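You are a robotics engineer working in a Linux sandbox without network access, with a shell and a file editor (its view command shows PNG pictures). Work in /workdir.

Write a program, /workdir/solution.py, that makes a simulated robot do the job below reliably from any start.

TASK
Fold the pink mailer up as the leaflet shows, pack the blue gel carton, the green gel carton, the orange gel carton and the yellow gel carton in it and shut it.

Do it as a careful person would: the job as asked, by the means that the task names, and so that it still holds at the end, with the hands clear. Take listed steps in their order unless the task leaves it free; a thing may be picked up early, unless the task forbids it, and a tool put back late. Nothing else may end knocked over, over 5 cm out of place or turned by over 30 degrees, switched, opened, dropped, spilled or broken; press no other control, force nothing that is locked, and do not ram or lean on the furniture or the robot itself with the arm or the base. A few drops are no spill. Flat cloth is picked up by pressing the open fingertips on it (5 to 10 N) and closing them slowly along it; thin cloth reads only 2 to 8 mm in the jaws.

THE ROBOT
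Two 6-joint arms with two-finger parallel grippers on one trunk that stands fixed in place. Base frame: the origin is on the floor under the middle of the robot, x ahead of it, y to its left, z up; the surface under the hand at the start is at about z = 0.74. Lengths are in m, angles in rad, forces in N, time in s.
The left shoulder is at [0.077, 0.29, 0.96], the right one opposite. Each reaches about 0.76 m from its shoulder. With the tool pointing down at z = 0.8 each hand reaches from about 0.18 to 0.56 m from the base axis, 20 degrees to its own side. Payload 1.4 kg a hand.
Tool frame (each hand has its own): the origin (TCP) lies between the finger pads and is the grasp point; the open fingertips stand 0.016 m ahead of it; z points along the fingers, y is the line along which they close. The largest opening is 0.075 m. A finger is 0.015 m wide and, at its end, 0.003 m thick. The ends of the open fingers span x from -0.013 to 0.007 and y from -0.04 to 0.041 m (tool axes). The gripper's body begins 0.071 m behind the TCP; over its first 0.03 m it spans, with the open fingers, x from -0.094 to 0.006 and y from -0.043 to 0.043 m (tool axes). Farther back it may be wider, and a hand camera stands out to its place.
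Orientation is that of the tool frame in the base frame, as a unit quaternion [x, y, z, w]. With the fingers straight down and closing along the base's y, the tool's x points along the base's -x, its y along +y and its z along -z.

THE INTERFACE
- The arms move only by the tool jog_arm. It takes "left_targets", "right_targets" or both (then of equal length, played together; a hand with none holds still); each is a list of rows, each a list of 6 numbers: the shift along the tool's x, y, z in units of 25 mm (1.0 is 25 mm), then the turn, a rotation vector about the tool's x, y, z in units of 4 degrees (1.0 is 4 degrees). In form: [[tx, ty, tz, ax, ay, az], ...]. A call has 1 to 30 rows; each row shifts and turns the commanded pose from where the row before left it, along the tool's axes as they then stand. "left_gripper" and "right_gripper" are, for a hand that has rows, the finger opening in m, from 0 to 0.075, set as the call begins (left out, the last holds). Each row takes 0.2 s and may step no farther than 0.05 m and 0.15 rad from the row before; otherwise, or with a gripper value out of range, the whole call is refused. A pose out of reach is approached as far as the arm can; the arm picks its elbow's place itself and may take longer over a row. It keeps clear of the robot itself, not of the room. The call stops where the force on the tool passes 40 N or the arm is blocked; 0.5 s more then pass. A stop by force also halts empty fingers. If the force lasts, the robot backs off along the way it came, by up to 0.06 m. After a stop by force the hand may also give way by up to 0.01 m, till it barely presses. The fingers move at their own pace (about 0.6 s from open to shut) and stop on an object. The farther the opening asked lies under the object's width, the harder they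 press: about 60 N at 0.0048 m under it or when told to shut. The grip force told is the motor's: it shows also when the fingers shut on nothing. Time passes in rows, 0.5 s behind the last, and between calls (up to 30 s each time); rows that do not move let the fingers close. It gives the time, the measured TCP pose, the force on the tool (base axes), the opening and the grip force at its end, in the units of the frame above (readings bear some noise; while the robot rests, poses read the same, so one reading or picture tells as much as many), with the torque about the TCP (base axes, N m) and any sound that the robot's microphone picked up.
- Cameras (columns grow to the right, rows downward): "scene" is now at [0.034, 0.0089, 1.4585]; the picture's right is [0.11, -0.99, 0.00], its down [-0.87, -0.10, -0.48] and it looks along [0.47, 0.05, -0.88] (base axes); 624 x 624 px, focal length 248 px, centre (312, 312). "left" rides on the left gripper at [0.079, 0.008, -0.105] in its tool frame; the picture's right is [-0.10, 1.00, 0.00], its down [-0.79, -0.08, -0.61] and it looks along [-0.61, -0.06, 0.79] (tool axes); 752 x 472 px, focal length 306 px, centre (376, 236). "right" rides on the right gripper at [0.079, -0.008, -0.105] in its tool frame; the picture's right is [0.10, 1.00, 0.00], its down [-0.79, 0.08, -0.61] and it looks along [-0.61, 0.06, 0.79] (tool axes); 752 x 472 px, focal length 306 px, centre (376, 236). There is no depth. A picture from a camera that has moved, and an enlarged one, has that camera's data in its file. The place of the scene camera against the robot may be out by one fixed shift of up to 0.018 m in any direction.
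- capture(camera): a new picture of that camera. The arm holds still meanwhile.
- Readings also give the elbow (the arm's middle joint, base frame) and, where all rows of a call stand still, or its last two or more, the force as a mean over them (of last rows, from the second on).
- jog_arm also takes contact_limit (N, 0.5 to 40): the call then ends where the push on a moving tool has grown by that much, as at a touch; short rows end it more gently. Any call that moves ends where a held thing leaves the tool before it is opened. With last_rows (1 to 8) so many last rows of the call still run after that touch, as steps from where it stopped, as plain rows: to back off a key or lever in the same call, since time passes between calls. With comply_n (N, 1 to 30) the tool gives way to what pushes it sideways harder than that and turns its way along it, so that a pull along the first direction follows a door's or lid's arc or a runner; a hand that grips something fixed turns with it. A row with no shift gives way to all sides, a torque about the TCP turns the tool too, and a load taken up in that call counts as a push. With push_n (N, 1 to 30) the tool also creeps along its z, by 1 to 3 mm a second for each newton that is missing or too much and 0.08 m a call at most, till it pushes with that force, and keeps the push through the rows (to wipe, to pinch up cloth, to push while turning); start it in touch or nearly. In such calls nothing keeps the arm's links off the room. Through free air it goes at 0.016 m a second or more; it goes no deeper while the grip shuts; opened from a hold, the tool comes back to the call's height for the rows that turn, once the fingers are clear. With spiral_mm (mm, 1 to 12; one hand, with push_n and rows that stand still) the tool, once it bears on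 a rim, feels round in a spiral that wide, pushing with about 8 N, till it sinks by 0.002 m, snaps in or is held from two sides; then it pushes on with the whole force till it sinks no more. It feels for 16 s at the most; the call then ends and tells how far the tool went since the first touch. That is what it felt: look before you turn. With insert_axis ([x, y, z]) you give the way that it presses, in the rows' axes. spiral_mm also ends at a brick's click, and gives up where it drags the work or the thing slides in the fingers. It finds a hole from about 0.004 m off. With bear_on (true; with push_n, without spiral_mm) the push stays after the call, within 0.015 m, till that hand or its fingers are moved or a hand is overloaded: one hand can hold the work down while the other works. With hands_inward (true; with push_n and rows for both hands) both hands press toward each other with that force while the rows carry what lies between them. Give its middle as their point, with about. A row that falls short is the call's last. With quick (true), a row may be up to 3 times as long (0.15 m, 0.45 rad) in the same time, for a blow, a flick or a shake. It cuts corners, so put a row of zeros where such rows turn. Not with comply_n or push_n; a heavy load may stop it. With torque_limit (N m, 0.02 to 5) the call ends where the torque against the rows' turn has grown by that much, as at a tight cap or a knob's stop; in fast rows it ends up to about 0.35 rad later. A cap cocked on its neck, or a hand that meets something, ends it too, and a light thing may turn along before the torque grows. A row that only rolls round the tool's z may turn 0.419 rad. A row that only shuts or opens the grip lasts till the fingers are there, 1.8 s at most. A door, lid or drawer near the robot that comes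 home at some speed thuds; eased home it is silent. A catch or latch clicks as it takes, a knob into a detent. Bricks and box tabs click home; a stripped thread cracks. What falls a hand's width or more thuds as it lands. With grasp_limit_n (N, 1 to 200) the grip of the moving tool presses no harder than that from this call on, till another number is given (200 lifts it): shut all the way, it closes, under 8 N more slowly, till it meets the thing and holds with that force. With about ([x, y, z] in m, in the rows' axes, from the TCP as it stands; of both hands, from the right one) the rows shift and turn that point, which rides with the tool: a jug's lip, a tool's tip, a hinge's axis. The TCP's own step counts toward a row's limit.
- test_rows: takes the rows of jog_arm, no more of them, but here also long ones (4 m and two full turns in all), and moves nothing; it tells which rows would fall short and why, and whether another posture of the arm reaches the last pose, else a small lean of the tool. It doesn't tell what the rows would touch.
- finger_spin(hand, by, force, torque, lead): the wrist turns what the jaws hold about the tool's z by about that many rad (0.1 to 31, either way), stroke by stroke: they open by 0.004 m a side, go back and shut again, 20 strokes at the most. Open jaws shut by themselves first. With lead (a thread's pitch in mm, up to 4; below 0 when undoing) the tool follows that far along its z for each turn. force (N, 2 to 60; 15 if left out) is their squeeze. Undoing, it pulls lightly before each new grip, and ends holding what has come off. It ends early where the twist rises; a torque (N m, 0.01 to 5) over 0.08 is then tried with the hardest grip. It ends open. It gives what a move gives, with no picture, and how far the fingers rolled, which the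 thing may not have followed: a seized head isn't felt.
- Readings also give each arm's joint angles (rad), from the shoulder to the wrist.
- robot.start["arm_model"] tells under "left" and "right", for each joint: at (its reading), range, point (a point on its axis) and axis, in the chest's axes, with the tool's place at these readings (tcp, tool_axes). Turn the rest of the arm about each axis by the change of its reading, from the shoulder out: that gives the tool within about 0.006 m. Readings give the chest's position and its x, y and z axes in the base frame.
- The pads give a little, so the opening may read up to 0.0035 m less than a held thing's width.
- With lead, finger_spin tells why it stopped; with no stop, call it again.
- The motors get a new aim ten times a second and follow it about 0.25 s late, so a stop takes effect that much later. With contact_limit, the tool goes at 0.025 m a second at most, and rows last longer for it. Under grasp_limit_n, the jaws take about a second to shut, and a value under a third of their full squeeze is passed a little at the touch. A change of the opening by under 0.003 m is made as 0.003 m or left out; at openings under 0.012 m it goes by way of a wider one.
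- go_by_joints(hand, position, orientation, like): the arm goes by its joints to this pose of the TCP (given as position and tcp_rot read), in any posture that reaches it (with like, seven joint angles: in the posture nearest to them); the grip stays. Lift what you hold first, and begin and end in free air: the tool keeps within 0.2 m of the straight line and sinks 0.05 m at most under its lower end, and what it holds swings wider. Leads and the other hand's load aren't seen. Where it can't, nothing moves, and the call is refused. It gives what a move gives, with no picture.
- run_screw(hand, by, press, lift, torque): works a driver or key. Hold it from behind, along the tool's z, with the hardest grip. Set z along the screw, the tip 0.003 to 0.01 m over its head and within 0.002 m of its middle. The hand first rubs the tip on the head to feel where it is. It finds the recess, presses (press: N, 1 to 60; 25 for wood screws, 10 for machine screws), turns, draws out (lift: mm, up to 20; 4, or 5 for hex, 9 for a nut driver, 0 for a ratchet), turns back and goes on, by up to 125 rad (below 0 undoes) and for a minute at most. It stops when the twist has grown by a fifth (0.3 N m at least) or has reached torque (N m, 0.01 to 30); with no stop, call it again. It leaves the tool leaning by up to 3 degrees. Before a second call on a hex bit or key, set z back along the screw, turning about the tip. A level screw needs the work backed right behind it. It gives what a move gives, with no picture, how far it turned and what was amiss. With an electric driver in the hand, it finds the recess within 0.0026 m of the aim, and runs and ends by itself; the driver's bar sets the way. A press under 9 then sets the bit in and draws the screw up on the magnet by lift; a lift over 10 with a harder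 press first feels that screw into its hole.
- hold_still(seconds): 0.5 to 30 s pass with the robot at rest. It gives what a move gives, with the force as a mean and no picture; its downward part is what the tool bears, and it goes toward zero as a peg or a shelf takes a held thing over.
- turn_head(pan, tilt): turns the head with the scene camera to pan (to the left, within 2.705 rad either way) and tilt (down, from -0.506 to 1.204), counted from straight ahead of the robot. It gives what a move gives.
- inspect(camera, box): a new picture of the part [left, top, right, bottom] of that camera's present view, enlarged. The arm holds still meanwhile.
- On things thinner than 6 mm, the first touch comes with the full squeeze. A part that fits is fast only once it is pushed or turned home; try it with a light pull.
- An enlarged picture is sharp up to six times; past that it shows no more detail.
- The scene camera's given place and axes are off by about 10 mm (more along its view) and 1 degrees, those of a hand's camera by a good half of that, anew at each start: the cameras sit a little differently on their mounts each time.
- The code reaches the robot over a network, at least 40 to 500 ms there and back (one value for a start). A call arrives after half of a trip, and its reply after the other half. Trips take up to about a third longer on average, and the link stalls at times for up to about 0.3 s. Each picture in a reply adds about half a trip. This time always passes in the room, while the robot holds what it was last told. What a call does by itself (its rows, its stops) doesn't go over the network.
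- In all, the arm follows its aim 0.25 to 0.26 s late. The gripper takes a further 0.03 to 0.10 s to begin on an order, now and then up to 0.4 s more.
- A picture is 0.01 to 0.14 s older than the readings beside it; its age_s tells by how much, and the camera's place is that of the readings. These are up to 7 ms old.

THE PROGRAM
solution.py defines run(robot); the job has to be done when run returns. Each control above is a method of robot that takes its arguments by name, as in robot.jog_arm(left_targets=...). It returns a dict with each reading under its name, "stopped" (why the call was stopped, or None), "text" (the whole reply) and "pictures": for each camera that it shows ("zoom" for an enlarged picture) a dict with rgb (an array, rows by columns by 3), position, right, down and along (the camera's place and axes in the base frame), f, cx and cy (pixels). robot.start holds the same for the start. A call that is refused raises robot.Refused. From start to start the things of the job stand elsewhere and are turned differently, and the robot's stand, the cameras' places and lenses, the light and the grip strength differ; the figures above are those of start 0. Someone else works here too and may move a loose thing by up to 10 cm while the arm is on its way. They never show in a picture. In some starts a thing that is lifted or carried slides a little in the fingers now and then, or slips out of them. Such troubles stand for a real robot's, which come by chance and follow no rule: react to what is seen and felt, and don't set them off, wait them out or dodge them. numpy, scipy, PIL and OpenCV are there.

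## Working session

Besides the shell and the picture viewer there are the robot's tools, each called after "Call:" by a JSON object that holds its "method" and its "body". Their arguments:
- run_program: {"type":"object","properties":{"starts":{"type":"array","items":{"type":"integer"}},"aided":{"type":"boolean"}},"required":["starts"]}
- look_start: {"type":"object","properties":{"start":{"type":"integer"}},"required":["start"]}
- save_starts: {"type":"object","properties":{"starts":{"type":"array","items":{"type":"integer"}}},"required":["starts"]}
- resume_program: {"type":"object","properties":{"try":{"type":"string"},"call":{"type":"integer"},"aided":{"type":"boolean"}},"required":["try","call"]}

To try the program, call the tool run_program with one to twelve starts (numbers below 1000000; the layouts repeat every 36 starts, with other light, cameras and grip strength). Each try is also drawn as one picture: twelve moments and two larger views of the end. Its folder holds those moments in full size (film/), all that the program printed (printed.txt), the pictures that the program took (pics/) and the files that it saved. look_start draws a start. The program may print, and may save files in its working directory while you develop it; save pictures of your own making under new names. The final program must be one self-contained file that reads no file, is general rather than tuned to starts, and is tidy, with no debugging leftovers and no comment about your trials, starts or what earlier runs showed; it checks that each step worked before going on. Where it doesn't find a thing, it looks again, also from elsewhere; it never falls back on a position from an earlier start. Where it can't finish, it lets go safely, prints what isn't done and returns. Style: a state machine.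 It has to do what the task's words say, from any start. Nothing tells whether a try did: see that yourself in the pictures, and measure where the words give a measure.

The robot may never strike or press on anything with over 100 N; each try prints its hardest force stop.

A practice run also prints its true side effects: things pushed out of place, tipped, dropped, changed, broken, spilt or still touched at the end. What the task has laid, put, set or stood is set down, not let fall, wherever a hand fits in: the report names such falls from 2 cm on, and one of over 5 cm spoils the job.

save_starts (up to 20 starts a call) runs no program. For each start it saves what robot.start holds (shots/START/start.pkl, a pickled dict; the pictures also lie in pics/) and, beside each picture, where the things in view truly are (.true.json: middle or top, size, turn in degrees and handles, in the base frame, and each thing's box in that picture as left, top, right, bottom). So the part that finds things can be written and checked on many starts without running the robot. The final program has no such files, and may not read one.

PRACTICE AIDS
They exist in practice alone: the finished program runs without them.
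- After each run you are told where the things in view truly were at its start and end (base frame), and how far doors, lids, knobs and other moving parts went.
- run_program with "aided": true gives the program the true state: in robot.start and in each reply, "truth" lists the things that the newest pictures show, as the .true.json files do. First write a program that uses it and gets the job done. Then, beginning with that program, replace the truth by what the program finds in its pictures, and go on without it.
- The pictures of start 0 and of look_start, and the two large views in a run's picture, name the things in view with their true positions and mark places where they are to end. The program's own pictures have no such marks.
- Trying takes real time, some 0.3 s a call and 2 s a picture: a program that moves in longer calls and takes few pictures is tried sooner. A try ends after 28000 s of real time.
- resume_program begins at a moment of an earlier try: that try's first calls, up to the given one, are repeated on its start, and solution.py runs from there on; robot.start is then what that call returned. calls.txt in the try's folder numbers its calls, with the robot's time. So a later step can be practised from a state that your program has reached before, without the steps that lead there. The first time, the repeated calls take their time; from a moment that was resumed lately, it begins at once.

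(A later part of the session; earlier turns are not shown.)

Call:
{"method": "run_program", "body": {"starts": [9], "aided": true}}

```text
start 9: the program ran to its end; ended at 524 s after 266 calls; force stops 0; side effects: none; picture: runs/057_start9/film.png
truly, at the start (base frame, m): pink mailer middle [0.357, 0.334, 0.741], turned -11.0 degrees; blue gel carton middle [0.678, 0.097, 0.766], turned 144.0 degrees; pink mailer inside top [0.358, 0.338, 0.743], turned -11.0 degrees; green gel carton middle [0.634, 0.043, 0.766], turned 139.0 degrees; orange gel carton middle [0.59, -0.011, 0.766], turned 142.0 degrees; yellow gel carton middle [0.545, -0.065, 0.766], turned 138.0 degrees; pink mailer back wall middle [0.376, 0.43, 0.741], turned to -0.0 degrees (shut 90.0, open 0.0); pink mailer front wall middle [0.338, 0.238, 0.741], turned to 0.0 degrees (shut 90.0, open 0.0); pink mailer left outer wall middle [0.22, 0.362, 0.741], turned to 0.0 degrees (shut 90.0, open 0.0); pink mailer right outer wall middle [0.494, 0.307, 0.741], turned to 0.0 degrees (shut 90.0, open 0.0); pink mailer left back ear middle [0.244, 0.455, 0.741], turned to 0.0 degrees (shut 90.0, open 0.0); pink mailer right back ear middle [0.508, 0.403, 0.741], turned to 0.0 degrees (shut 90.0, open 0.0); pink mailer left wall top middle [0.185, 0.368, 0.741], turned to 0.0 degrees (shut 90.0, open 0.0); pink mailer lid middle [0.395, 0.525, 0.741], turned to 0.0 degrees (shut 90.0, open 0.0); pink mailer left front ear middle [0.206, 0.266, 0.741], turned to -0.0 degrees (shut 90.0, open 0.0); pink mailer right wall top middle [0.528, 0.3, 0.741], turned to 0.0 degrees (shut 90.0, open 0.0)
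truly, at the end (base frame, m): pink mailer middle [0.3, 0.185, 0.741], turned -78.0 degrees; blue gel carton middle [0.678, 0.097, 0.766], turned 144.0 degrees; pink mailer inside top [0.304, 0.186, 0.743], turned -78.0 degrees; green gel carton middle [0.634, 0.043, 0.766], turned 139.0 degrees; orange gel carton middle [0.59, -0.011, 0.766], turned 142.0 degrees; yellow gel carton middle [0.545, -0.065, 0.766], turned 138.0 degrees; teal face towel middle [0.217, 0.738, 0.762], its own corners [[0.231, 0.855, 0.745], [0.24, 0.721, 0.743], [0.285, 0.761, 0.753], [0.067, 0.748, 0.743]], 24% lying open; pink mailer left inner wall middle [0.258, 0.39, 0.744], turned to 1.2 degrees (shut 90.0, open 0.0); pink mailer left front ear middle [0.202, 0.303, 0.771], turned to -1.2 degrees (shut 90.0, open 0.0); pink mailer left wall top middle [0.265, 0.357, 0.742], turned to 1.0 degrees (shut 90.0, open 0.0); pink mailer left lid wing middle [0.368, 0.323, 0.868], turned to 0.2 degrees (shut 90.0, open 0.0); pink mailer left outer wall middle [0.272, 0.322, 0.742], turned to 0.5 degrees (shut 90.0, open 0.0); pink mailer left back ear middle [0.344, 0.332, 0.771], turned to 0.2 degrees (shut 90.0, open 0.0); pink mailer tuck flap middle [0.412, 0.209, 0.957], turned to -0.0 degrees (shut 90.0, open 0.0); pink mailer lid middle [0.393, 0.205, 0.866], turned to -0.1 degrees (shut 90.0, open 0.0); pink mailer front wall middle [0.231, 0.171, 0.772], turned to 80.8 degrees (shut 90.0, open 0.0)
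truly, parts that move: pink mailer back wall turns from 90 (shut) to 0 (open) degrees: -0 at the start, -0.2 to 136.9 on the way, 77.6 at the end; pink mailer front wall turns from 90 (shut) to 0 (open) degrees: 0 at the start, 0 to 138.5 on the way, 80.8 at the end; pink mailer left outer wall turns from 90 (shut) to 0 (open) degrees: 0 at the start, 0 to 2 on the way, 0.5 at the end; pink mailer right outer wall turns from 90 (shut) to 0 (open) degrees: 0 at the start, 0 to 0.5 on the way, 0.4 at the end; pink mailer left back ear turns from 90 (shut) to 0 (open) degrees: 0 at the start, -14.5 to 50.3 on the way, 0.2 at the end; pink mailer right back ear turns from 90 (shut) to 0 (open) degrees: 0 at the start, 0 to 0.5 on the way, 0.5 at the end; pink mailer left wall top turns from 90 (shut) to 0 (open) degrees: 0 at the start, -0.1 to 5 on the way, 1 at the end; pink mailer lid turns from 90 (shut) to 0 (open) degrees: 0 at the start, -0.1 to 0.1 on the way, -0.1 at the end
Trouble in fold_sides: stop
Not done: stopped in fold_sides; the mailer is not shut; cartons not packed: blue, green, orange, yellow.
t 524 calls 266 cpu 28
```

```bash
cd /workdir && cat runs/057_start9/notes.txt | cut -c1-220 | head -150; wc -l src/*.py exp/*.py
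```

```text
   check 254 3
CAL 10 / 10 off [ 9.5 -0.8] [[0.5, 0.7, 0.9, 0.2, 0.1, 0.2], [1.6, 0.7, 2.8, 0.3, 0.4, 0.2]] camshift [ 10.    6.5 -12. ]
    [-0.5  0.  -0.9 -1.   1.1 -1.1] [ 69.4   9.  -89.6]
    [-0.4  0.8 -0.5 -1.1 -0.4 -0.4] [  83.2  -11.5 -111.5]
   cartons [[8.0, -2.0], [7.0, -2.0], [7.0, -1.0], [7.0, -1.0]]
== drag to [360. 220.  40.] L 0.2 t86
   tip [  0.  -20.    1.4] z [  0.   0. -10.] x [-10.   0.  -0.]
   check 101 2
 pushed  l c64 gap 72.0 lag -3 1 1 rot 0 1 -0 F 0 -2 -8 |  | mv -10 -58 -3
 dragged l c66 gap 72.0 lag -3 0 1 rot -0 1 -0 F 0 0 -1 |  | mv -55 25 35
## c68 drag to [360. 220.  40.] L 0.2 ->  | (344,278,75) moved 60 fit [-0.4  0.2 -0.3] 242/7
   check 246 3
CAL 26 / 26 off [ 6.3 -0.8] [[1.0, 1.2, 0.7, 0.3, 0.2, 0.2], [1.5, 1.2, 3.0, 0.3, 0.4, 0.3]] camshift [  9.2   4.5 -12.2]
    [-0.5 -0.2 -0.3 -1.2  1.3 -1.3] [ 69.1   9.6 -91.3]
    [-0.2  0.4 -0.1 -1.3 -0.5 -0.3] [  81.6  -10.9 -112. ]
   cartons [[6.0, -0.0], [6.0, 0.0], [6.0, 0.0], [6.0, 0.0]]
== pry front (middle) L 0.3 t235
   tip [ 30.  -96.    0.7] z [ 1.3  0.4 -9.9] x [-9.9  0.1 -1.3]
   check 19 1
 shut    l c138 gap 64.0 lag -3 -2 -1 rot -1 1 0 F 0 -3 -27 |  | mv -1 -1 0
 roll    l c139 gap 60.0 lag -2 -3 -1 rot 0 0 -0 F -0 -2 -16 | F=14 | mv -1 -1 0
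 roll    l c140 gap 59.0 lag -2 -1 -2 rot 1 1 -0 F 0 -0 -13 | F=31 | mv -1 -1 0
 roll    l c141 gap 58.4 lag -1 0 -2 rot 1 0 -1 F 1 1 -11 | F=46 | mv -1 -1 0
 off     l c145 gap 56.8 lag -1 -1 0 rot 0 0 -0 F -0 2 2 | F=23 | mv 0 0 0
## c146 pry front (middle) L 0.3 -> F=23 | (342,278,75) moved 0 fit [0.3 0.3 0.1] 241/10
== fold front (middle) L 0.0 t286
   tip [ 48.1 -83.5  42. ] z [ 1.7  3.7 -9.1] x [-9.8  0.7 -1.6]
   check 8 2
 pinch   l c156 gap 2.4 lag 3 2 4 rot 1 -1 -0 F -0 1 -5 | F=63 | mv 0 6 -0
 at 4    l c157 gap 2.4 lag 2 3 2 rot 1 -0 0 F 0 -2 -8 | F=89 | mv 0 5 -0
 at 6    l c158 gap 2.4 lag 2 6 2 rot 1 -0 1 F 0 -2 -7 | F=114 | mv 0 5 -0
 at 8    l c159 gap 2.4 lag 3 7 2 rot 1 -1 0 F 0 -1 -6 | F=138 RFE=-3 LFE=-3 | mv 0 5 -0
 held    l c161 gap 2.4 lag 3 7 2 rot 1 -0 0 F 0 -1 -6 | RFE=-6 LFE=-6 | mv 0 5 -0
 at 12   l c162 gap 2.4 lag 2 0 3 rot -0 -1 0 F -0 0 -0 | F=83 RFE=-1 LFE=-1 | mv -1 2 -0
 off     l c164 gap 30.4 lag 0 0 1 rot -0 0 -0 F 0 -0 2 | F=82 | mv -1 2 -0
## c165 fold front (middle) L 0.0 -> F=82 | (342,280,75) moved 2 fit [0.7 0.  0.2] 305/8
== drag to [320. 180.  20.] L 0.0 t329
   tip [ 79.  -73.1  47. ] z [ 5.   1.2 -8.6] x [-8.7  0.7 -5. ]
   check 104 1
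 pinch   l c175 gap 2.4 lag -3 3 -0 rot 0 0 0 F -1 0 1 | RFE=-1 LFE=-1 | mv -1 2 -0
 dragged l c181 gap 30.4 lag 0 -0 1 rot -0 -0 -0 F 0 0 -0 |  | mv 2 2 0
## c183 drag to [320. 180.  20.] L 0.0 ->  | (323,179,20) moved 3 fit [ 0.8  0.8 -0.2] 341/13
== pry ear (left back ear) L 0.1 t362
   tip [-134.1   92.     1.4] z [ 0.4  2.6 -9.7] x [ 0.1 -9.7 -2.6]
   check 295 2
 shut    l c197 gap 63.2 lag -3 -4 -1 rot -1 1 0 F -2 1 -19 | LFE=-1 | mv 0 -1 0
 roll    l c198 gap 52.0 lag -0 -4 -2 rot -1 -0 -0 F -2 0 -10 |  | mv 0 -1 0
 roll    l c199 gap 48.8 lag 2 -5 -5 rot -2 -1 -0 F -1 0 -7 |  | mv 0 -1 0
 off     l c202 gap 55.2 lag -1 -1 0 rot -0 0 -0 F 2 -1 3 |  | mv -0 -1 0
## c203 pry ear (left back ear) L 0.1 -> LBE=0 | (323,180,20) moved 1 fit [ 0.9  0.3 -0.2] 339/15
== pry ear (left back ear) L 0.1 t394
   tip [-134.1   85.     1.4] z [ 0.4  2.6 -9.7] x [ 0.1 -9.7 -2.6]
   check 296 1
 shut    l c217 gap 62.8 lag -3 -3 -0 rot -1 1 -0 F -2 1 -20 | LFE=-1 | mv -0 -1 0
 roll    l c218 gap 57.8 lag -3 -3 -1 rot -1 0 0 F -1 -0 -9 | LBE=16 | mv -0 -1 0
 roll    l c219 gap 57.8 lag -1 -2 -1 rot -1 -0 0 F -0 0 -8 | LBE=33 | mv -0 -1 0
 roll    l c220 gap 57.6 lag 1 -2 -3 rot -0 -1 1 F 1 0 -7 | LBE=49 | mv -0 -1 0
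 off     l c224 gap 57.4 lag -2 -0 -1 rot -0 0 -0 F 2 -1 2 | LBE=26 | mv -0 -1 0
## c225 pry ear (left back ear) L 0.1 -> LBE=26 | (323,180,19) moved 0 fit [ 0.6  0.5 -0.6] 340/29
== raise back (left back ear) L 0.1 t437
   tip [-133.   111.6   23.5] z [ 7.4 -2.4 -6.2] x [-1.9 -9.7  1.6]
   check 366 4
 pinch   l c235 gap 2.0 lag 0 -2 -0 rot -0 -0 0 F -0 -1 -0 | LFE=-1 LBE=39 | mv 1 -2 1
 at 4    l c236 gap 2.0 lag -3 -0 -4 rot -0 1 -0 F -0 2 -7 | B=24 | mv -0 -2 1
 at 6    l c237 gap 2.0 lag -3 1 -4 rot 1 1 -1 F -0 2 -7 | B=50 LBE=20 | mv -2 -2 -0
 at 7    l c238 gap 2.0 lag -4 1 -4 rot -0 1 -0 F 0 3 -8 | B=62 LBE=30 | mv -2 -2 -0
 held    l c240 gap 2.0 lag -4 0 -4 rot -0 1 -0 F 1 3 -8 |  | mv -3 -2 -0
 at 11   l c241 gap 2.0 lag -1 0 1 rot -0 -0 -0 F 2 -0 -1 | B=33 LBE=19 | mv -1 1 1
 off     l c243 gap 30.0 lag -1 -1 -0 rot 0 -0 -0 F -0 0 -1 | B=29 LBE=21 | mv -1 1 1
## c244 raise back (left back ear) L 0.1 -> B=32 LBE=21 | (325,182,20) moved 3 fit [ 1.3  1.2 -0.1] 261/95
== fold back (left back ear) L 0.1 t478
   tip [-128.    87.9   41.1] z [ 6.5 -2.6 -7.1] x [6.8 6.2 4. ]
   check 345 6
 pinch   l c254 gap 2.0 lag 1 -5 4 rot -2 -1 1 F -0 0 -1 | F=81 B=47 LFE=-1 LBE=23 | mv -5 -24 -5
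 at 4    l c255 gap 2.2 lag 1 -5 3 rot -2 -1 1 F 1 2 -10 | B=72 LBE=9 | mv -10 -29 -9
 at 6    l c256 gap 2.0 lag -2 -7 2 rot -2 -0 -0 F 3 1 -12 | B=99 LBE=-10 | mv -11 -28 -10
 at 8    l c257 gap 2.0 lag -2 -6 -1 rot -1 0 -1 F 3 3 -9 | B=125 LBE=-12 | mv -6 -27 -10
 at 9    l c258 gap 2.0 lag -1 -6 -1 rot -1 0 -0 F 3 4 -10 | B=137 LBE=-15 | mv -2 -23 -8
 held    l c260 gap 2.0 lag -1 -6 -1 rot -1 0 -0 F 3 4 -10 |  | mv -2 -23 -8
 at 13   l c261 gap 2.0 lag 0 0 7 rot -1 -1 0 F 3 0 -4 | B=82 LBE=0 Lo=2 Lt=5 Li=1 | mv -6 -19 -9
 off     l c263 gap 30.0 lag -1 -0 -0 rot -0 -0 -0 F -1 -0 0 | B=78 Lo=0 Lt=1 | mv -8 -17 -8
## c264 fold back (left back ear) L 0.1 -> B=80 LBE=0 | (308,185,12) moved 17 fit [ 1.9  1.2 -0.5] 222/128
!! Trouble in fold_sides: stop
!! Not done: stopped in fold_sides; the mailer is not shut; cartons not packed: blue, green, orange, yellow.
    65 src/00_head.py
    68 src/10_kin.py
    97 src/20_card.py
   202 src/30_world.py
   145 src/35_tracks.py
   485 src/37_moves.py
    88 src/38_steps.py
   193 src/40_motion.py
    99 src/50_sight.py
   154 src/52_find_card.py
   143 src/54_find_things.py
   118 src/56_eyes.py
   173 src/58_planner.py
   304 src/60_hands.py
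   292 src/70_job.py
    28 exp/a.py
     9 exp/b.py
    33 exp/c.py
    30 exp/cal1.py
    85 exp/common.py
   105 exp/lab.py
    65 exp/pry.py
    43 exp/pry1.py
     9 exp/pry2.py
     1 exp/x.py
  3034 total
```

```bash
cd /workdir && cat src/70_job.py exp/lab.py exp/x.py
```

```text
# ---------------------------------------------------------------- the job

MOST_TRIES, MOST_TROUBLES, MOST_DRAGS = 5, 25, 5


class Job:
    """The state machine. Each state does a piece of the job, looks at what came of it and gives the next state."""

    def __init__(self, robot):
        self.robot, self.body = robot, Body(robot)
        self.eyes, self.hands, self.calibration = Eyes(self.body), Hands(self.body), Calibration(self.body.arms)
        self.tries, self.drags, self.seated, self.packed, self.changing = Counter(), 0, set(), [], {}
        self.hands.mailer, self.wary, self.mapped, self.upset = Mailer.lying(400, 0, 0), True, False, False

    @property
    def mailer(self):
        return self.hands.mailer

    @property
    def table(self):
        return self.hands.table

    @property
    def degrees(self):
        return {name: angle / DEG for name, angle in self.mailer.angles.items()}

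    def run(self):
        state, troubles = self.look_round, 0
        while state:
            try:
                self.recover()
                state = state()
            except (Trouble, self.robot.Refused) as trouble:
                troubles += 1
                print(f'Trouble in {state.__name__}: {trouble}')
                self.upset = True
                if isinstance(trouble, Impasse) or troubles > MOST_TROUBLES:
                    return self.give_up(state)
        print('Done: the mailer is folded, packed and shut.')

    # ---- the states

    def look_round(self):
        """Find the flat mailer and the cartons, and map the table."""
        self.count('look round')
        for arm in self.body.arms:
            self.body.anchor(arm, arm.reading)
        self.hands.clear()
        self.eyes.aim_head()
        self.hands.mailer, score = search_mailer(self.eyes.wide(), self.mailer, np.arange(0, 360, 4) * DEG)
        self.fit_scene_camera(self.eyes.close(corners_of(self.mailer), 45), 1.0)
        self.eyes.wood['scene'] = wood_colour([self.eyes.last.seen_from(*self.eyes.camera)], self.mailer)
        self.map_table()
        return self.calibrate

    def calibrate(self):
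        """Let each hand's camera see the flat mailer, first where it lies and then where the work is to begin."""
        self.count('calibrate')
        first, shots = not self.calibration.guesses, []
        for arm in self.body.arms:
            arm.opening = 0.0
            for q in survey_postures(Scene(self.mailer, self.table, self.body.other(arm).balls()), arm, 5 if first else 8):
                self.hands.go(arm, q, 40.0)
                view = self.eyes.hand(arm)
                shots.append((arm, arm.reading, view))
            self.hands.park(arm)
        view = self.eyes.close(corners_of(self.mailer), 45)
        self.check_unmoved(view)
        aims = [arm.as_read(arm.aim) for arm in self.body.arms]
        self.hands.mailer = self.calibration.add(self.mailer, shots)
        for arm, aim in zip(self.body.arms, aims):
            arm.aim = arm.true(aim)
            views = [view.seen_from(*arm.camera(arm.true(reading))) for own, reading, view in shots if own is arm]
            self.eyes.wood[arm.name] = wood_colour(views, self.mailer)
        self.fit_scene_camera(view, 1e-3)
        self.map_table()
        self.note_calibration()  #DBG
        if first:
            return self.bring_in
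        return self.fold_walls if self.calibration.good_shots() >= 6 else self.calibrate

    def bring_in(self):
        """Slide the flat mailer to where its front wall can be folded."""
        flat, raised = self.mailer.angles, {**self.mailer.angles, **Step('pry front').outcome()}
        pry, fold = Step('pry front').choices(flat), Step('fold front').choices(raised)

        def cost_at(mailer):
            cost = plan_cost(best_plans(pry, mailer, self.table))
            return cost if cost > POOR_PLAN else max(cost, plan_cost(best_plans(fold, mailer.folded(raised), self.table)))

        remote = pose_distance(pose_of(self.mailer), HOME) > 220 and not self.drags
        return self.bring_in if self.improve_place(cost_at, cost_at(self.mailer) + remote, GOOD_PLAN) else self.calibrate

    def fold_walls(self):
        return self.fold_walls if self.fold(wall_steps(self.degrees, self.tries)) else self.fold_sides

    def fold_sides(self):
        return self.fold_sides if self.fold(side_steps(self.degrees, self.tries, self.seated)) else self.fold_lid

    def fold_lid(self):
        return self.fold_lid if self.fold(lid_steps(self.degrees, self.tries)) else self.pack

    def pack(self):
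        """Pack one more carton, or bring one within reach."""
        self.find_cartons()
        if not self.table.cartons:
            return self.close

        def cost_at(mailer):
            return packing_cost(mailer, self.table, len(self.packed))

        if not self.improve_place(cost_at, cost_at(self.mailer), 0.5, 30):
            kind, colour, plan = carton_plan(self.mailer, self.table, len(self.packed))
            self.count(f'{kind} the {colour} carton')
            self.note_plan(f'{kind} {colour}', [plan])  #DBG
            carton = self.table.cartons[colour]
            self.check_carton(self.hands.approach(plan), colour)
            self.hands.table = self.table.holding({other: snug(block) for other, block in self.table.cartons.items() if other != colour})
            if kind == 'rake':
                self.hands.rake(plan)
            else:
                self.hands.carry(plan)
            self.drags = 0
            self.look()
        return self.pack

    def close(self):
        """Shut the lid, and see that it stays shut."""
        slope = 180 - self.degrees['back'] - self.degrees['lid']
        if slope < 5:
            self.body.wait(10)
            self.look()
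            return None if 180 - self.degrees['back'] - self.degrees['lid'] < 5 else self.close
        self.fold([Step('shut' if slope < 16 else 'close')])
        return self.close

    # ---- acting

    def count(self, act):
        self.tries[act] += 1
        if self.tries[act] > MOST_TRIES:
            raise Impasse(f'{act} did not work')

    def fold(self, steps):
        """Do one of some steps, or slide the mailer to where one can be done; tells whether there was any."""
        if not steps:
            return False
        options = {step: step.choices(self.mailer.angles) for step in steps}
        step, plans = min(((step, best_plans(options[step], self.mailer, self.table)) for step in steps), key=lambda each: plan_cost(each[1]))

        def cost_at(mailer):
            return plan_cost(best_plans([choice for each in steps[:2] for choice in options[each]], mailer, self.table))

        if not self.improve_place(cost_at, plan_cost(plans), GOOD_PLAN * len(plans or [1])):
            if not plans:
                raise Impasse(f'no way to {step}')
            self.note_plan(step, plans)  #DBG
            self.hands.approach(plans[-1])
            self.check_unmoved(self.eyes.close(corners_of(self.mailer), 30))
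            self.count(step)
            self.drags, self.changing = 0, step.outcome()
            clicked = self.hands.work(self.action(step.kind), *plans)
            self.look()
            if clicked:
                self.seated.add(step.side)
        return True

    def action(self, kind):
        hands = self.hands
        if kind == 'curl side':
            return lambda plan: hands.overfold(plan, 35)
        return {'pry front': hands.pry, 'pry ear': hands.pry, 'pry side': hands.pry, 'fold front': hands.overfold,
                'raise back': hands.overfold, 'fold back': hands.overfold, 'fold tuck': hands.overfold,
                'roll first side': hands.roll, 'roll side': hands.roll, 'close': hands.close}.get(kind, hands.stroke)

    def improve_place(self, cost_at, cost, good, most=80):
        """Slide the mailer toward a better place unless it lies well enough; tells whether it was moved."""
        if cost <= good * (1 + self.drags) or self.drags >= MOST_DRAGS:
            return False
        route = Route(self.mailer, self.table, not self.packed)
        cell, least = route.find_place(cost_at, most)
        if not least < cost - 0.15:
            return False
        self.drags += 1
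        plan, end = route.drag(cell)
        self.note_plan('drag to %s' % (pose_of(end) / (1, 1, DEG) + (0, 0, 90)).round(), [plan])  #DBG
        self.hands.approach(plan)
        self.check_unmoved(self.eyes.close(corners_of(self.mailer), 30))
        self.hands.drag(plan, end)
        self.look()
        return True

    def recover(self):
        if self.upset:
            self.hands.let_go()
            if self.mapped:
                self.look()
            self.upset = False

    def give_up(self, state):
        with contextlib.suppress(Trouble, self.robot.Refused):
            self.hands.let_go()
            self.hands.clear()
        loose = [colour for colour in COLOURS if colour not in self.packed]
        print(f"Not done: stopped in {state.__name__}; the mailer is not shut; cartons not packed: {', '.join(loose) or 'none'}.")

    # ---- looking

    def fit_scene_camera(self, view, loose):
        self.hands.mailer, view, _, (good, bad) = fit_camera(self.mailer, view, (15, DEG), FAR_REACHES, loose)
        if good < 3 * bad or good < 100:
            raise Trouble('the flat mailer was not found')
        self.eyes.camera = view.place, view.axes

    def map_table(self):
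        self.find_cartons()
        self.table.tray = tray_under(self.table.cartons.values())
        self.table.survey(self.eyes.last, self.eyes.wood['scene'], self.mailer)
        self.mapped = True

    def look(self):
        """Take the hands away and see how the mailer is now."""
        self.hands.clear()
        self.hands.mailer, self.changing = self.follow(), {}

    def check_unmoved(self, view):
        good, bad = agreement(self.mailer, view)
        self.note_check(good, bad)  #DBG
        wary, self.wary = self.wary, True
        if wary and bad > 1.5 * good + 15:
            self.wary = False
            raise Trouble('the mailer has been moved')

    def check_carton(self, arm, colour):
        carton = self.table.cartons[colour]
        found = find_carton(self.eyes.hand(arm), self.eyes.wood[arm.name], colour, carton.middle[2] - CARTON[2] / 2, self.mailer)
        self.note_carton(carton, found)  #DBG
        wary, self.wary = self.wary, True
        if wary and (not found or np.linalg.norm(found[0].middle - carton.middle) > 12):
            self.wary = False
            raise Trouble(f'the {colour} carton has been moved')

    def find_cartons(self):
        """See which cartons lie in their places in the mailer, and where the others are."""
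        wood, wide, spots = self.eyes.wood['scene'], self.eyes.wide(), {}
        for colour in COLOURS:
            pixels = colour_patch(wide, wood, colour)
            if pixels is not None and len(pixels):
                spots[colour] = wide.on_level(wide.place + wide.rays(np.median(pixels, axis=0)), TABLE + 30)
        missing = [colour for colour in COLOURS if colour not in spots]
        if missing:
            self.count('finding the cartons')
            raise Trouble(f'the {missing[0]} carton is not in sight')
        cartons = {}
        while spots:
            first = next(iter(spots.values()))
            group = [colour for colour, spot in spots.items() if np.linalg.norm(spot - first) < 260]
            view = self.eyes.close([spots.pop(colour) for colour in group], 75)
            for colour in group:
                cartons[colour] = self.carton_in(view, colour)
        self.packed = []
        for across, _ in CARTON_PLACES:
            here = [colour for colour, carton in cartons.items() if lies_at(self.mailer, carton, across)]
            if not here:
                break
            self.packed.append(here[0])
            del cartons[here[0]]
        self.table.cartons = cartons

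    def carton_in(self, view, colour):
        """A carton, on the level of whatever it lies on."""
        level = TABLE + TRAY[2]
        for _ in range(2):
            found = find_carton(view, self.eyes.wood['scene'], colour, level, self.mailer)
            if not found:
                self.count('finding the cartons')
                raise Trouble(f'the {colour} carton is not in sight')
            foot = np.r_[found[0].middle[:2], TABLE, 0]
            if self.table.tray is None or self.table.tray.room(foot) < 1:
                level = TABLE + TRAY[2]
            else:
                level = TABLE + BOARD * (self.mailer.distance('base', foot[None, :3])[0] < 5)
        return found[0]


def lies_at(mailer, carton, across):
    u, v, _ = (carton.middle - mailer.place) @ mailer.axes
    return abs(u - 1.05 * across) < 17 and abs(v) < 28 and abs(np.cos(carton.heading - mailer.heading)) < 0.3


def run(robot):
    Job(robot).run()
import pickle,time,traceback
np.set_printoptions(suppress=True,precision=1,linewidth=200)
TRUE_NAMES={'front':'front wall','back':'back wall','tuck':'tuck flap'}
def true_name(n):
    n=TRUE_NAMES.get(n,n).replace('outer','outer wall').replace('inner','inner wall').replace(' top',' wall top').replace(' wing',' lid wing')
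    return 'pink mailer '+n
def true_angles(truth):
    T={t['name']:t for t in truth}; ang={n:T[true_name(n)]['now']*DEG for n in PANELS if 'now' in T.get(true_name(n),{})}
    return ang,T
def short(k): return k.replace('left ','L').replace('right ','R').replace(' ear','E').replace('front','F').replace('back','B').replace('outer','o').replace('inner','i').replace('top','t').replace('wing','w')
def fmt(a): return ' '.join('%s=%.0f'%(short(k),v/DEG) for k,v in a.items())
class Tap:
    def __init__(s,r): s.r=r; s.start=r.start; s.calls=0; s.last=r.start; s.Refused=r.Refused; s.moved=0; s.t=0
    def __getattr__(s,k):
        f=getattr(s.r,k)
        def g(**kw):
            s.calls+=1; s.last=f(**kw); s.t=s.last.get('t',s.t)
            if 'left_position' in s.last: s.moved=s.calls
            if s.last.get('heard'): LOG('   SOUND',s.last['heard'])
            if s.last.get('stopped'): LOG('   STOP',s.last['stopped'][:200])
            return s.last
        return g
NOTES=[]
def LOG(*a): NOTES.append(' '.join(map(str,a)))
RESUME=None; STOP_AT=None; USE_TRUTH=True
class Lab(Job):
    def __init__(s,robot):
        robot=Tap(robot); s.meta=[]; s.line=''; s.shown={}; saved=None; s.off=np.zeros(2)
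        if RESUME:
            saved=pickle.load(open('/workdir/runs/%s/meta.pkl'%RESUME[0],'rb')); robot.start={**saved['start'],**robot.start,'pictures':saved['start']['pictures']}
        Job.__init__(s,robot); s.hands.note=s.note; s.start={k:v for k,v in robot.start.items()}
        if saved:
            m=[x for x in saved['looks'] if x['call']==RESUME[1]][0]; robot.calls=RESUME[1]
            for arm,(o,mt) in zip(s.body.arms,m['arms']): arm.offsets,arm.mount=o,mt; s.body.anchor(arm,arm.reading)
            s.eyes.camera,s.eyes.wood,s.seated,s.packed,s.off=m['camera'],m['wood'],set(m['seated']),m['packed'],m['off']
            s.tries=Counter({(Step(*k) if isinstance(k,tuple) else k):v for k,v in m['tries']}); s.hands.mailer=Mailer.lying(*m['prior']); s.changing=m['changing']
            t=s.table; t.tray=Block(*saved['tray']); t.inside=saved['inside']; t.field=np.repeat(saved['field'],2,0); s.mapped=True
            def look_round():
                s.look(); s.find_cartons(); return getattr(s,RESUME[2] if len(RESUME)>2 else m['state'])
            s.look_round=look_round
        for name in('bring_in','fold_walls','fold_sides','fold_lid','pack','close'):
            def wrap(f=getattr(s,name),name=name):
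                def g():
                    s.state=name
                    if name==STOP_AT: raise Impasse('stop')
                    return f()
                g.__name__=name; return g
            setattr(s,name,wrap())
        s.state='calibrate'
    def note(s,tag,arm,pic=False):
        r=s.body.reply; tr=(s.robot.capture(camera='scene') if pic and 'truth' in r and DETAIL else r).get('truth',[]); ang,T=true_angles(tr)
        t,R=tool_pose(arm.aim,arm.side); A=about(2,s.mailer.heading); f=lambda v:' '.join('%.0f'%x for x in v@A)
        ch={k:v for k,v in ang.items() if abs(v-s.shown.get(k,0))>1*DEG}; s.shown.update(ch)
        mv=f(np.r_[np.array(T['pink mailer']['centre'][:2])*1000+s.off-s.mailer.place[:2],0])[:-2]+' %.0f'%((T['pink mailer']['yaw']-s.mailer.heading/DEG+180)%360-180) if 'pink mailer' in T else ''
        LOG(f' {tag:8s}{arm.name[0]} c{s.robot.calls} gap {arm.gap:.1f} lag',f(arm.point()-t-R@TIP),'rot',f(turn_vector(arm.pose[1]@R.T)/DEG),'F',f(np.linalg.lstsq(spot_rates(arm.q,arm.side,TIP)/(STICTION*STIFFNESS)[:,None],(arm.command-arm.reading)/STICTION,rcond=None)[0]),'|',fmt(ch),'| mv',mv)
    def note_plan(s,step,plans):
        s.line='%s %s %.1f'%(step,''.join('LR'[p.side<0] for p in plans),plan_cost(plans)); LOG('==',s.line,'t%.0f'%s.robot.t)
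        for p in plans:
            t,R=tool_pose(p.q[2],p.side); LOG('   tip',(t+R@TIP-s.mailer.place)@s.mailer.axes,'z',R[:,2]@s.mailer.axes*10,'x',R[:,0]@s.mailer.axes*10)
    def note_check(s,good,bad): LOG('   check',good,bad)
    def note_carton(s,carton,found):
        T={t['name']:t for t in s.robot.last.get('truth',[])}
        LOG('   carton',carton.middle,found and ((found[0].middle-carton.middle),'%.0f'%(((found[0].heading-carton.heading)/DEG+90)%180-90),'%.1f'%found[1]))
    def note_calibration(s):
        cal=s.calibration; res=[]
        for i,(pv,ax,w) in cal.fits.items():
            arm,rd,_,k=cal.shots[i]; cam=arm.camera(arm.true(rd)); m=cal.mailers[k]
            res.append(np.r_[arm.side,pivot_of(*cam)-m.point('base',pv),turn_vector(cam[1]@(m.axes@ax).T)/DEG])
        res=np.array(res); T={t['name']:t for t in s.robot.last.get('truth',[])+s.start.get('truth',[])[:0]}
        tr={t['name']:t for t in s.robot.capture(camera='scene').get('truth',[])} if 'truth' in s.robot.last else {}
        if tr: s.off=s.mailer.place[:2]-np.array(tr['pink mailer']['centre'][:2])*1000
        LOG('CAL',len(cal.fits),'/',len(cal.shots),'off',s.off,[np.sqrt(np.mean(np.square(res[res[:,0]==k,1:]),0)).round(1).tolist() for k in(1,-1)],'camshift',s.eyes.camera[0]-camera_of(s.robot.last['pictures']['scene' if 'scene' in s.robot.last['pictures'] else 'zoom'])[0])
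        for a in s.body.arms: LOG('   ',a.offsets/DEG,a.mount[0])
        if tr: LOG('   cartons',[(b.middle[:2]-np.array(tr[c+' gel carton']['centre'][:2])*1000).round().tolist() for c,b in s.table.cartons.items() if c+' gel carton' in tr])
    def follow(s):
        m=s.mailer; t=s.table
        meta=dict(call=s.robot.moved,state=s.state,arms=[(a.offsets,a.mount) for a in s.body.arms],camera=s.eyes.camera,wood=dict(s.eyes.wood),seated=list(s.seated),packed=list(s.packed),off=s.off,
            tries=[(tuple(k) if isinstance(k,tuple) else k,v) for k,v in s.tries.items()],prior=(*m.place[:2],m.heading,dict(m.angles)),changing=dict(s.changing),hidden=s.eyes.hidden(),line=s.line,
            before=getattr(s,'before',dict(m.angles)),cartons=[(b.middle,b.heading) for b in t.cartons.values()])
        s.meta.append(meta)
        if USE_TRUTH:
            wide=s.eyes.wide(); meta['wide']=s.robot.calls; tr=s.robot.last['truth']; ang,T=true_angles(tr); m=m.folded({**s.changing,**ang})
            c=np.array(T['pink mailer']['centre'][:2])*1000+s.off; true=Mailer.lying(*c,T['pink mailer']['yaw']*DEG,m.angles)
            view=s.eyes.close(corners_of(true),30); meta['zoom']=s.robot.calls; ang,T=true_angles(tr+s.robot.last['truth']); true=true.folded(ang)
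            x,_,counts=fit_edges(lambda x:(shifted(true,x),[view]),(3,3,DEG),(5,3,3)); new=shifted(true,x)
            new=new.folded({k:0.0 for k,v in new.angles.items() if abs(v)<1.5*DEG}); extra='fit %s %d/%d'%(x/(1,1,DEG),*counts)
        else:
            new=Job.follow(s); meta['zoom']=s.robot.calls; ang,T=true_angles(s.robot.last.get('truth',[])); extra='%.2f'%getattr(s,'trust',0)
            if ang:
                extra+=' ERR '+fmt({k:new.angles[k]-v for k,v in ang.items() if abs(new.angles[k]-v)>3.5*DEG})
                if 'pink mailer' in T: extra+=' pos %s'%(new.place[:2]-np.array(T['pink mailer']['centre'][:2])*1000-s.off).round()
        meta.update(true=ang,pose=T.get('pink mailer'),result=(*new.place[:2],new.heading,dict(new.angles)))
        ch={k:v for k,v in new.angles.items() if abs(v-meta['before'][k])>2.5*DEG or k in s.changing}; s.before=dict(new.angles); s.shown=dict(new.angles)
        LOG('## c%d'%meta['call'],s.line,'->',fmt(ch),'| (%.0f,%.0f,%.0f)'%(*new.place[:2],pose_of(new)[2]/DEG+90),'moved %.0f'%np.linalg.norm(new.place-s.mailer.place),extra); s.line='(look)'
        return new
DETAIL=True
_print=print
def print(*a): LOG('!!',*a); _print(*a)
def run(robot):
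    t0=time.process_time(); lab=Lab(robot)
    try: lab.run()
    except Exception: print(traceback.format_exc()[-900:])
    t=lab.table; _print('t %.0f calls %d cpu %.0f'%(lab.robot.t,lab.robot.calls,time.process_time()-t0))
    open('notes.txt','w').write('\n'.join(NOTES)+'\n')
    pickle.dump(dict(start=lab.start,looks=lab.meta,tray=t.tray and (t.tray.middle,2*t.tray.half,t.tray.heading),inside=t.inside,field=t.field[::2]),open('meta.pkl','wb'))
STOP_AT='fold_sides'
```

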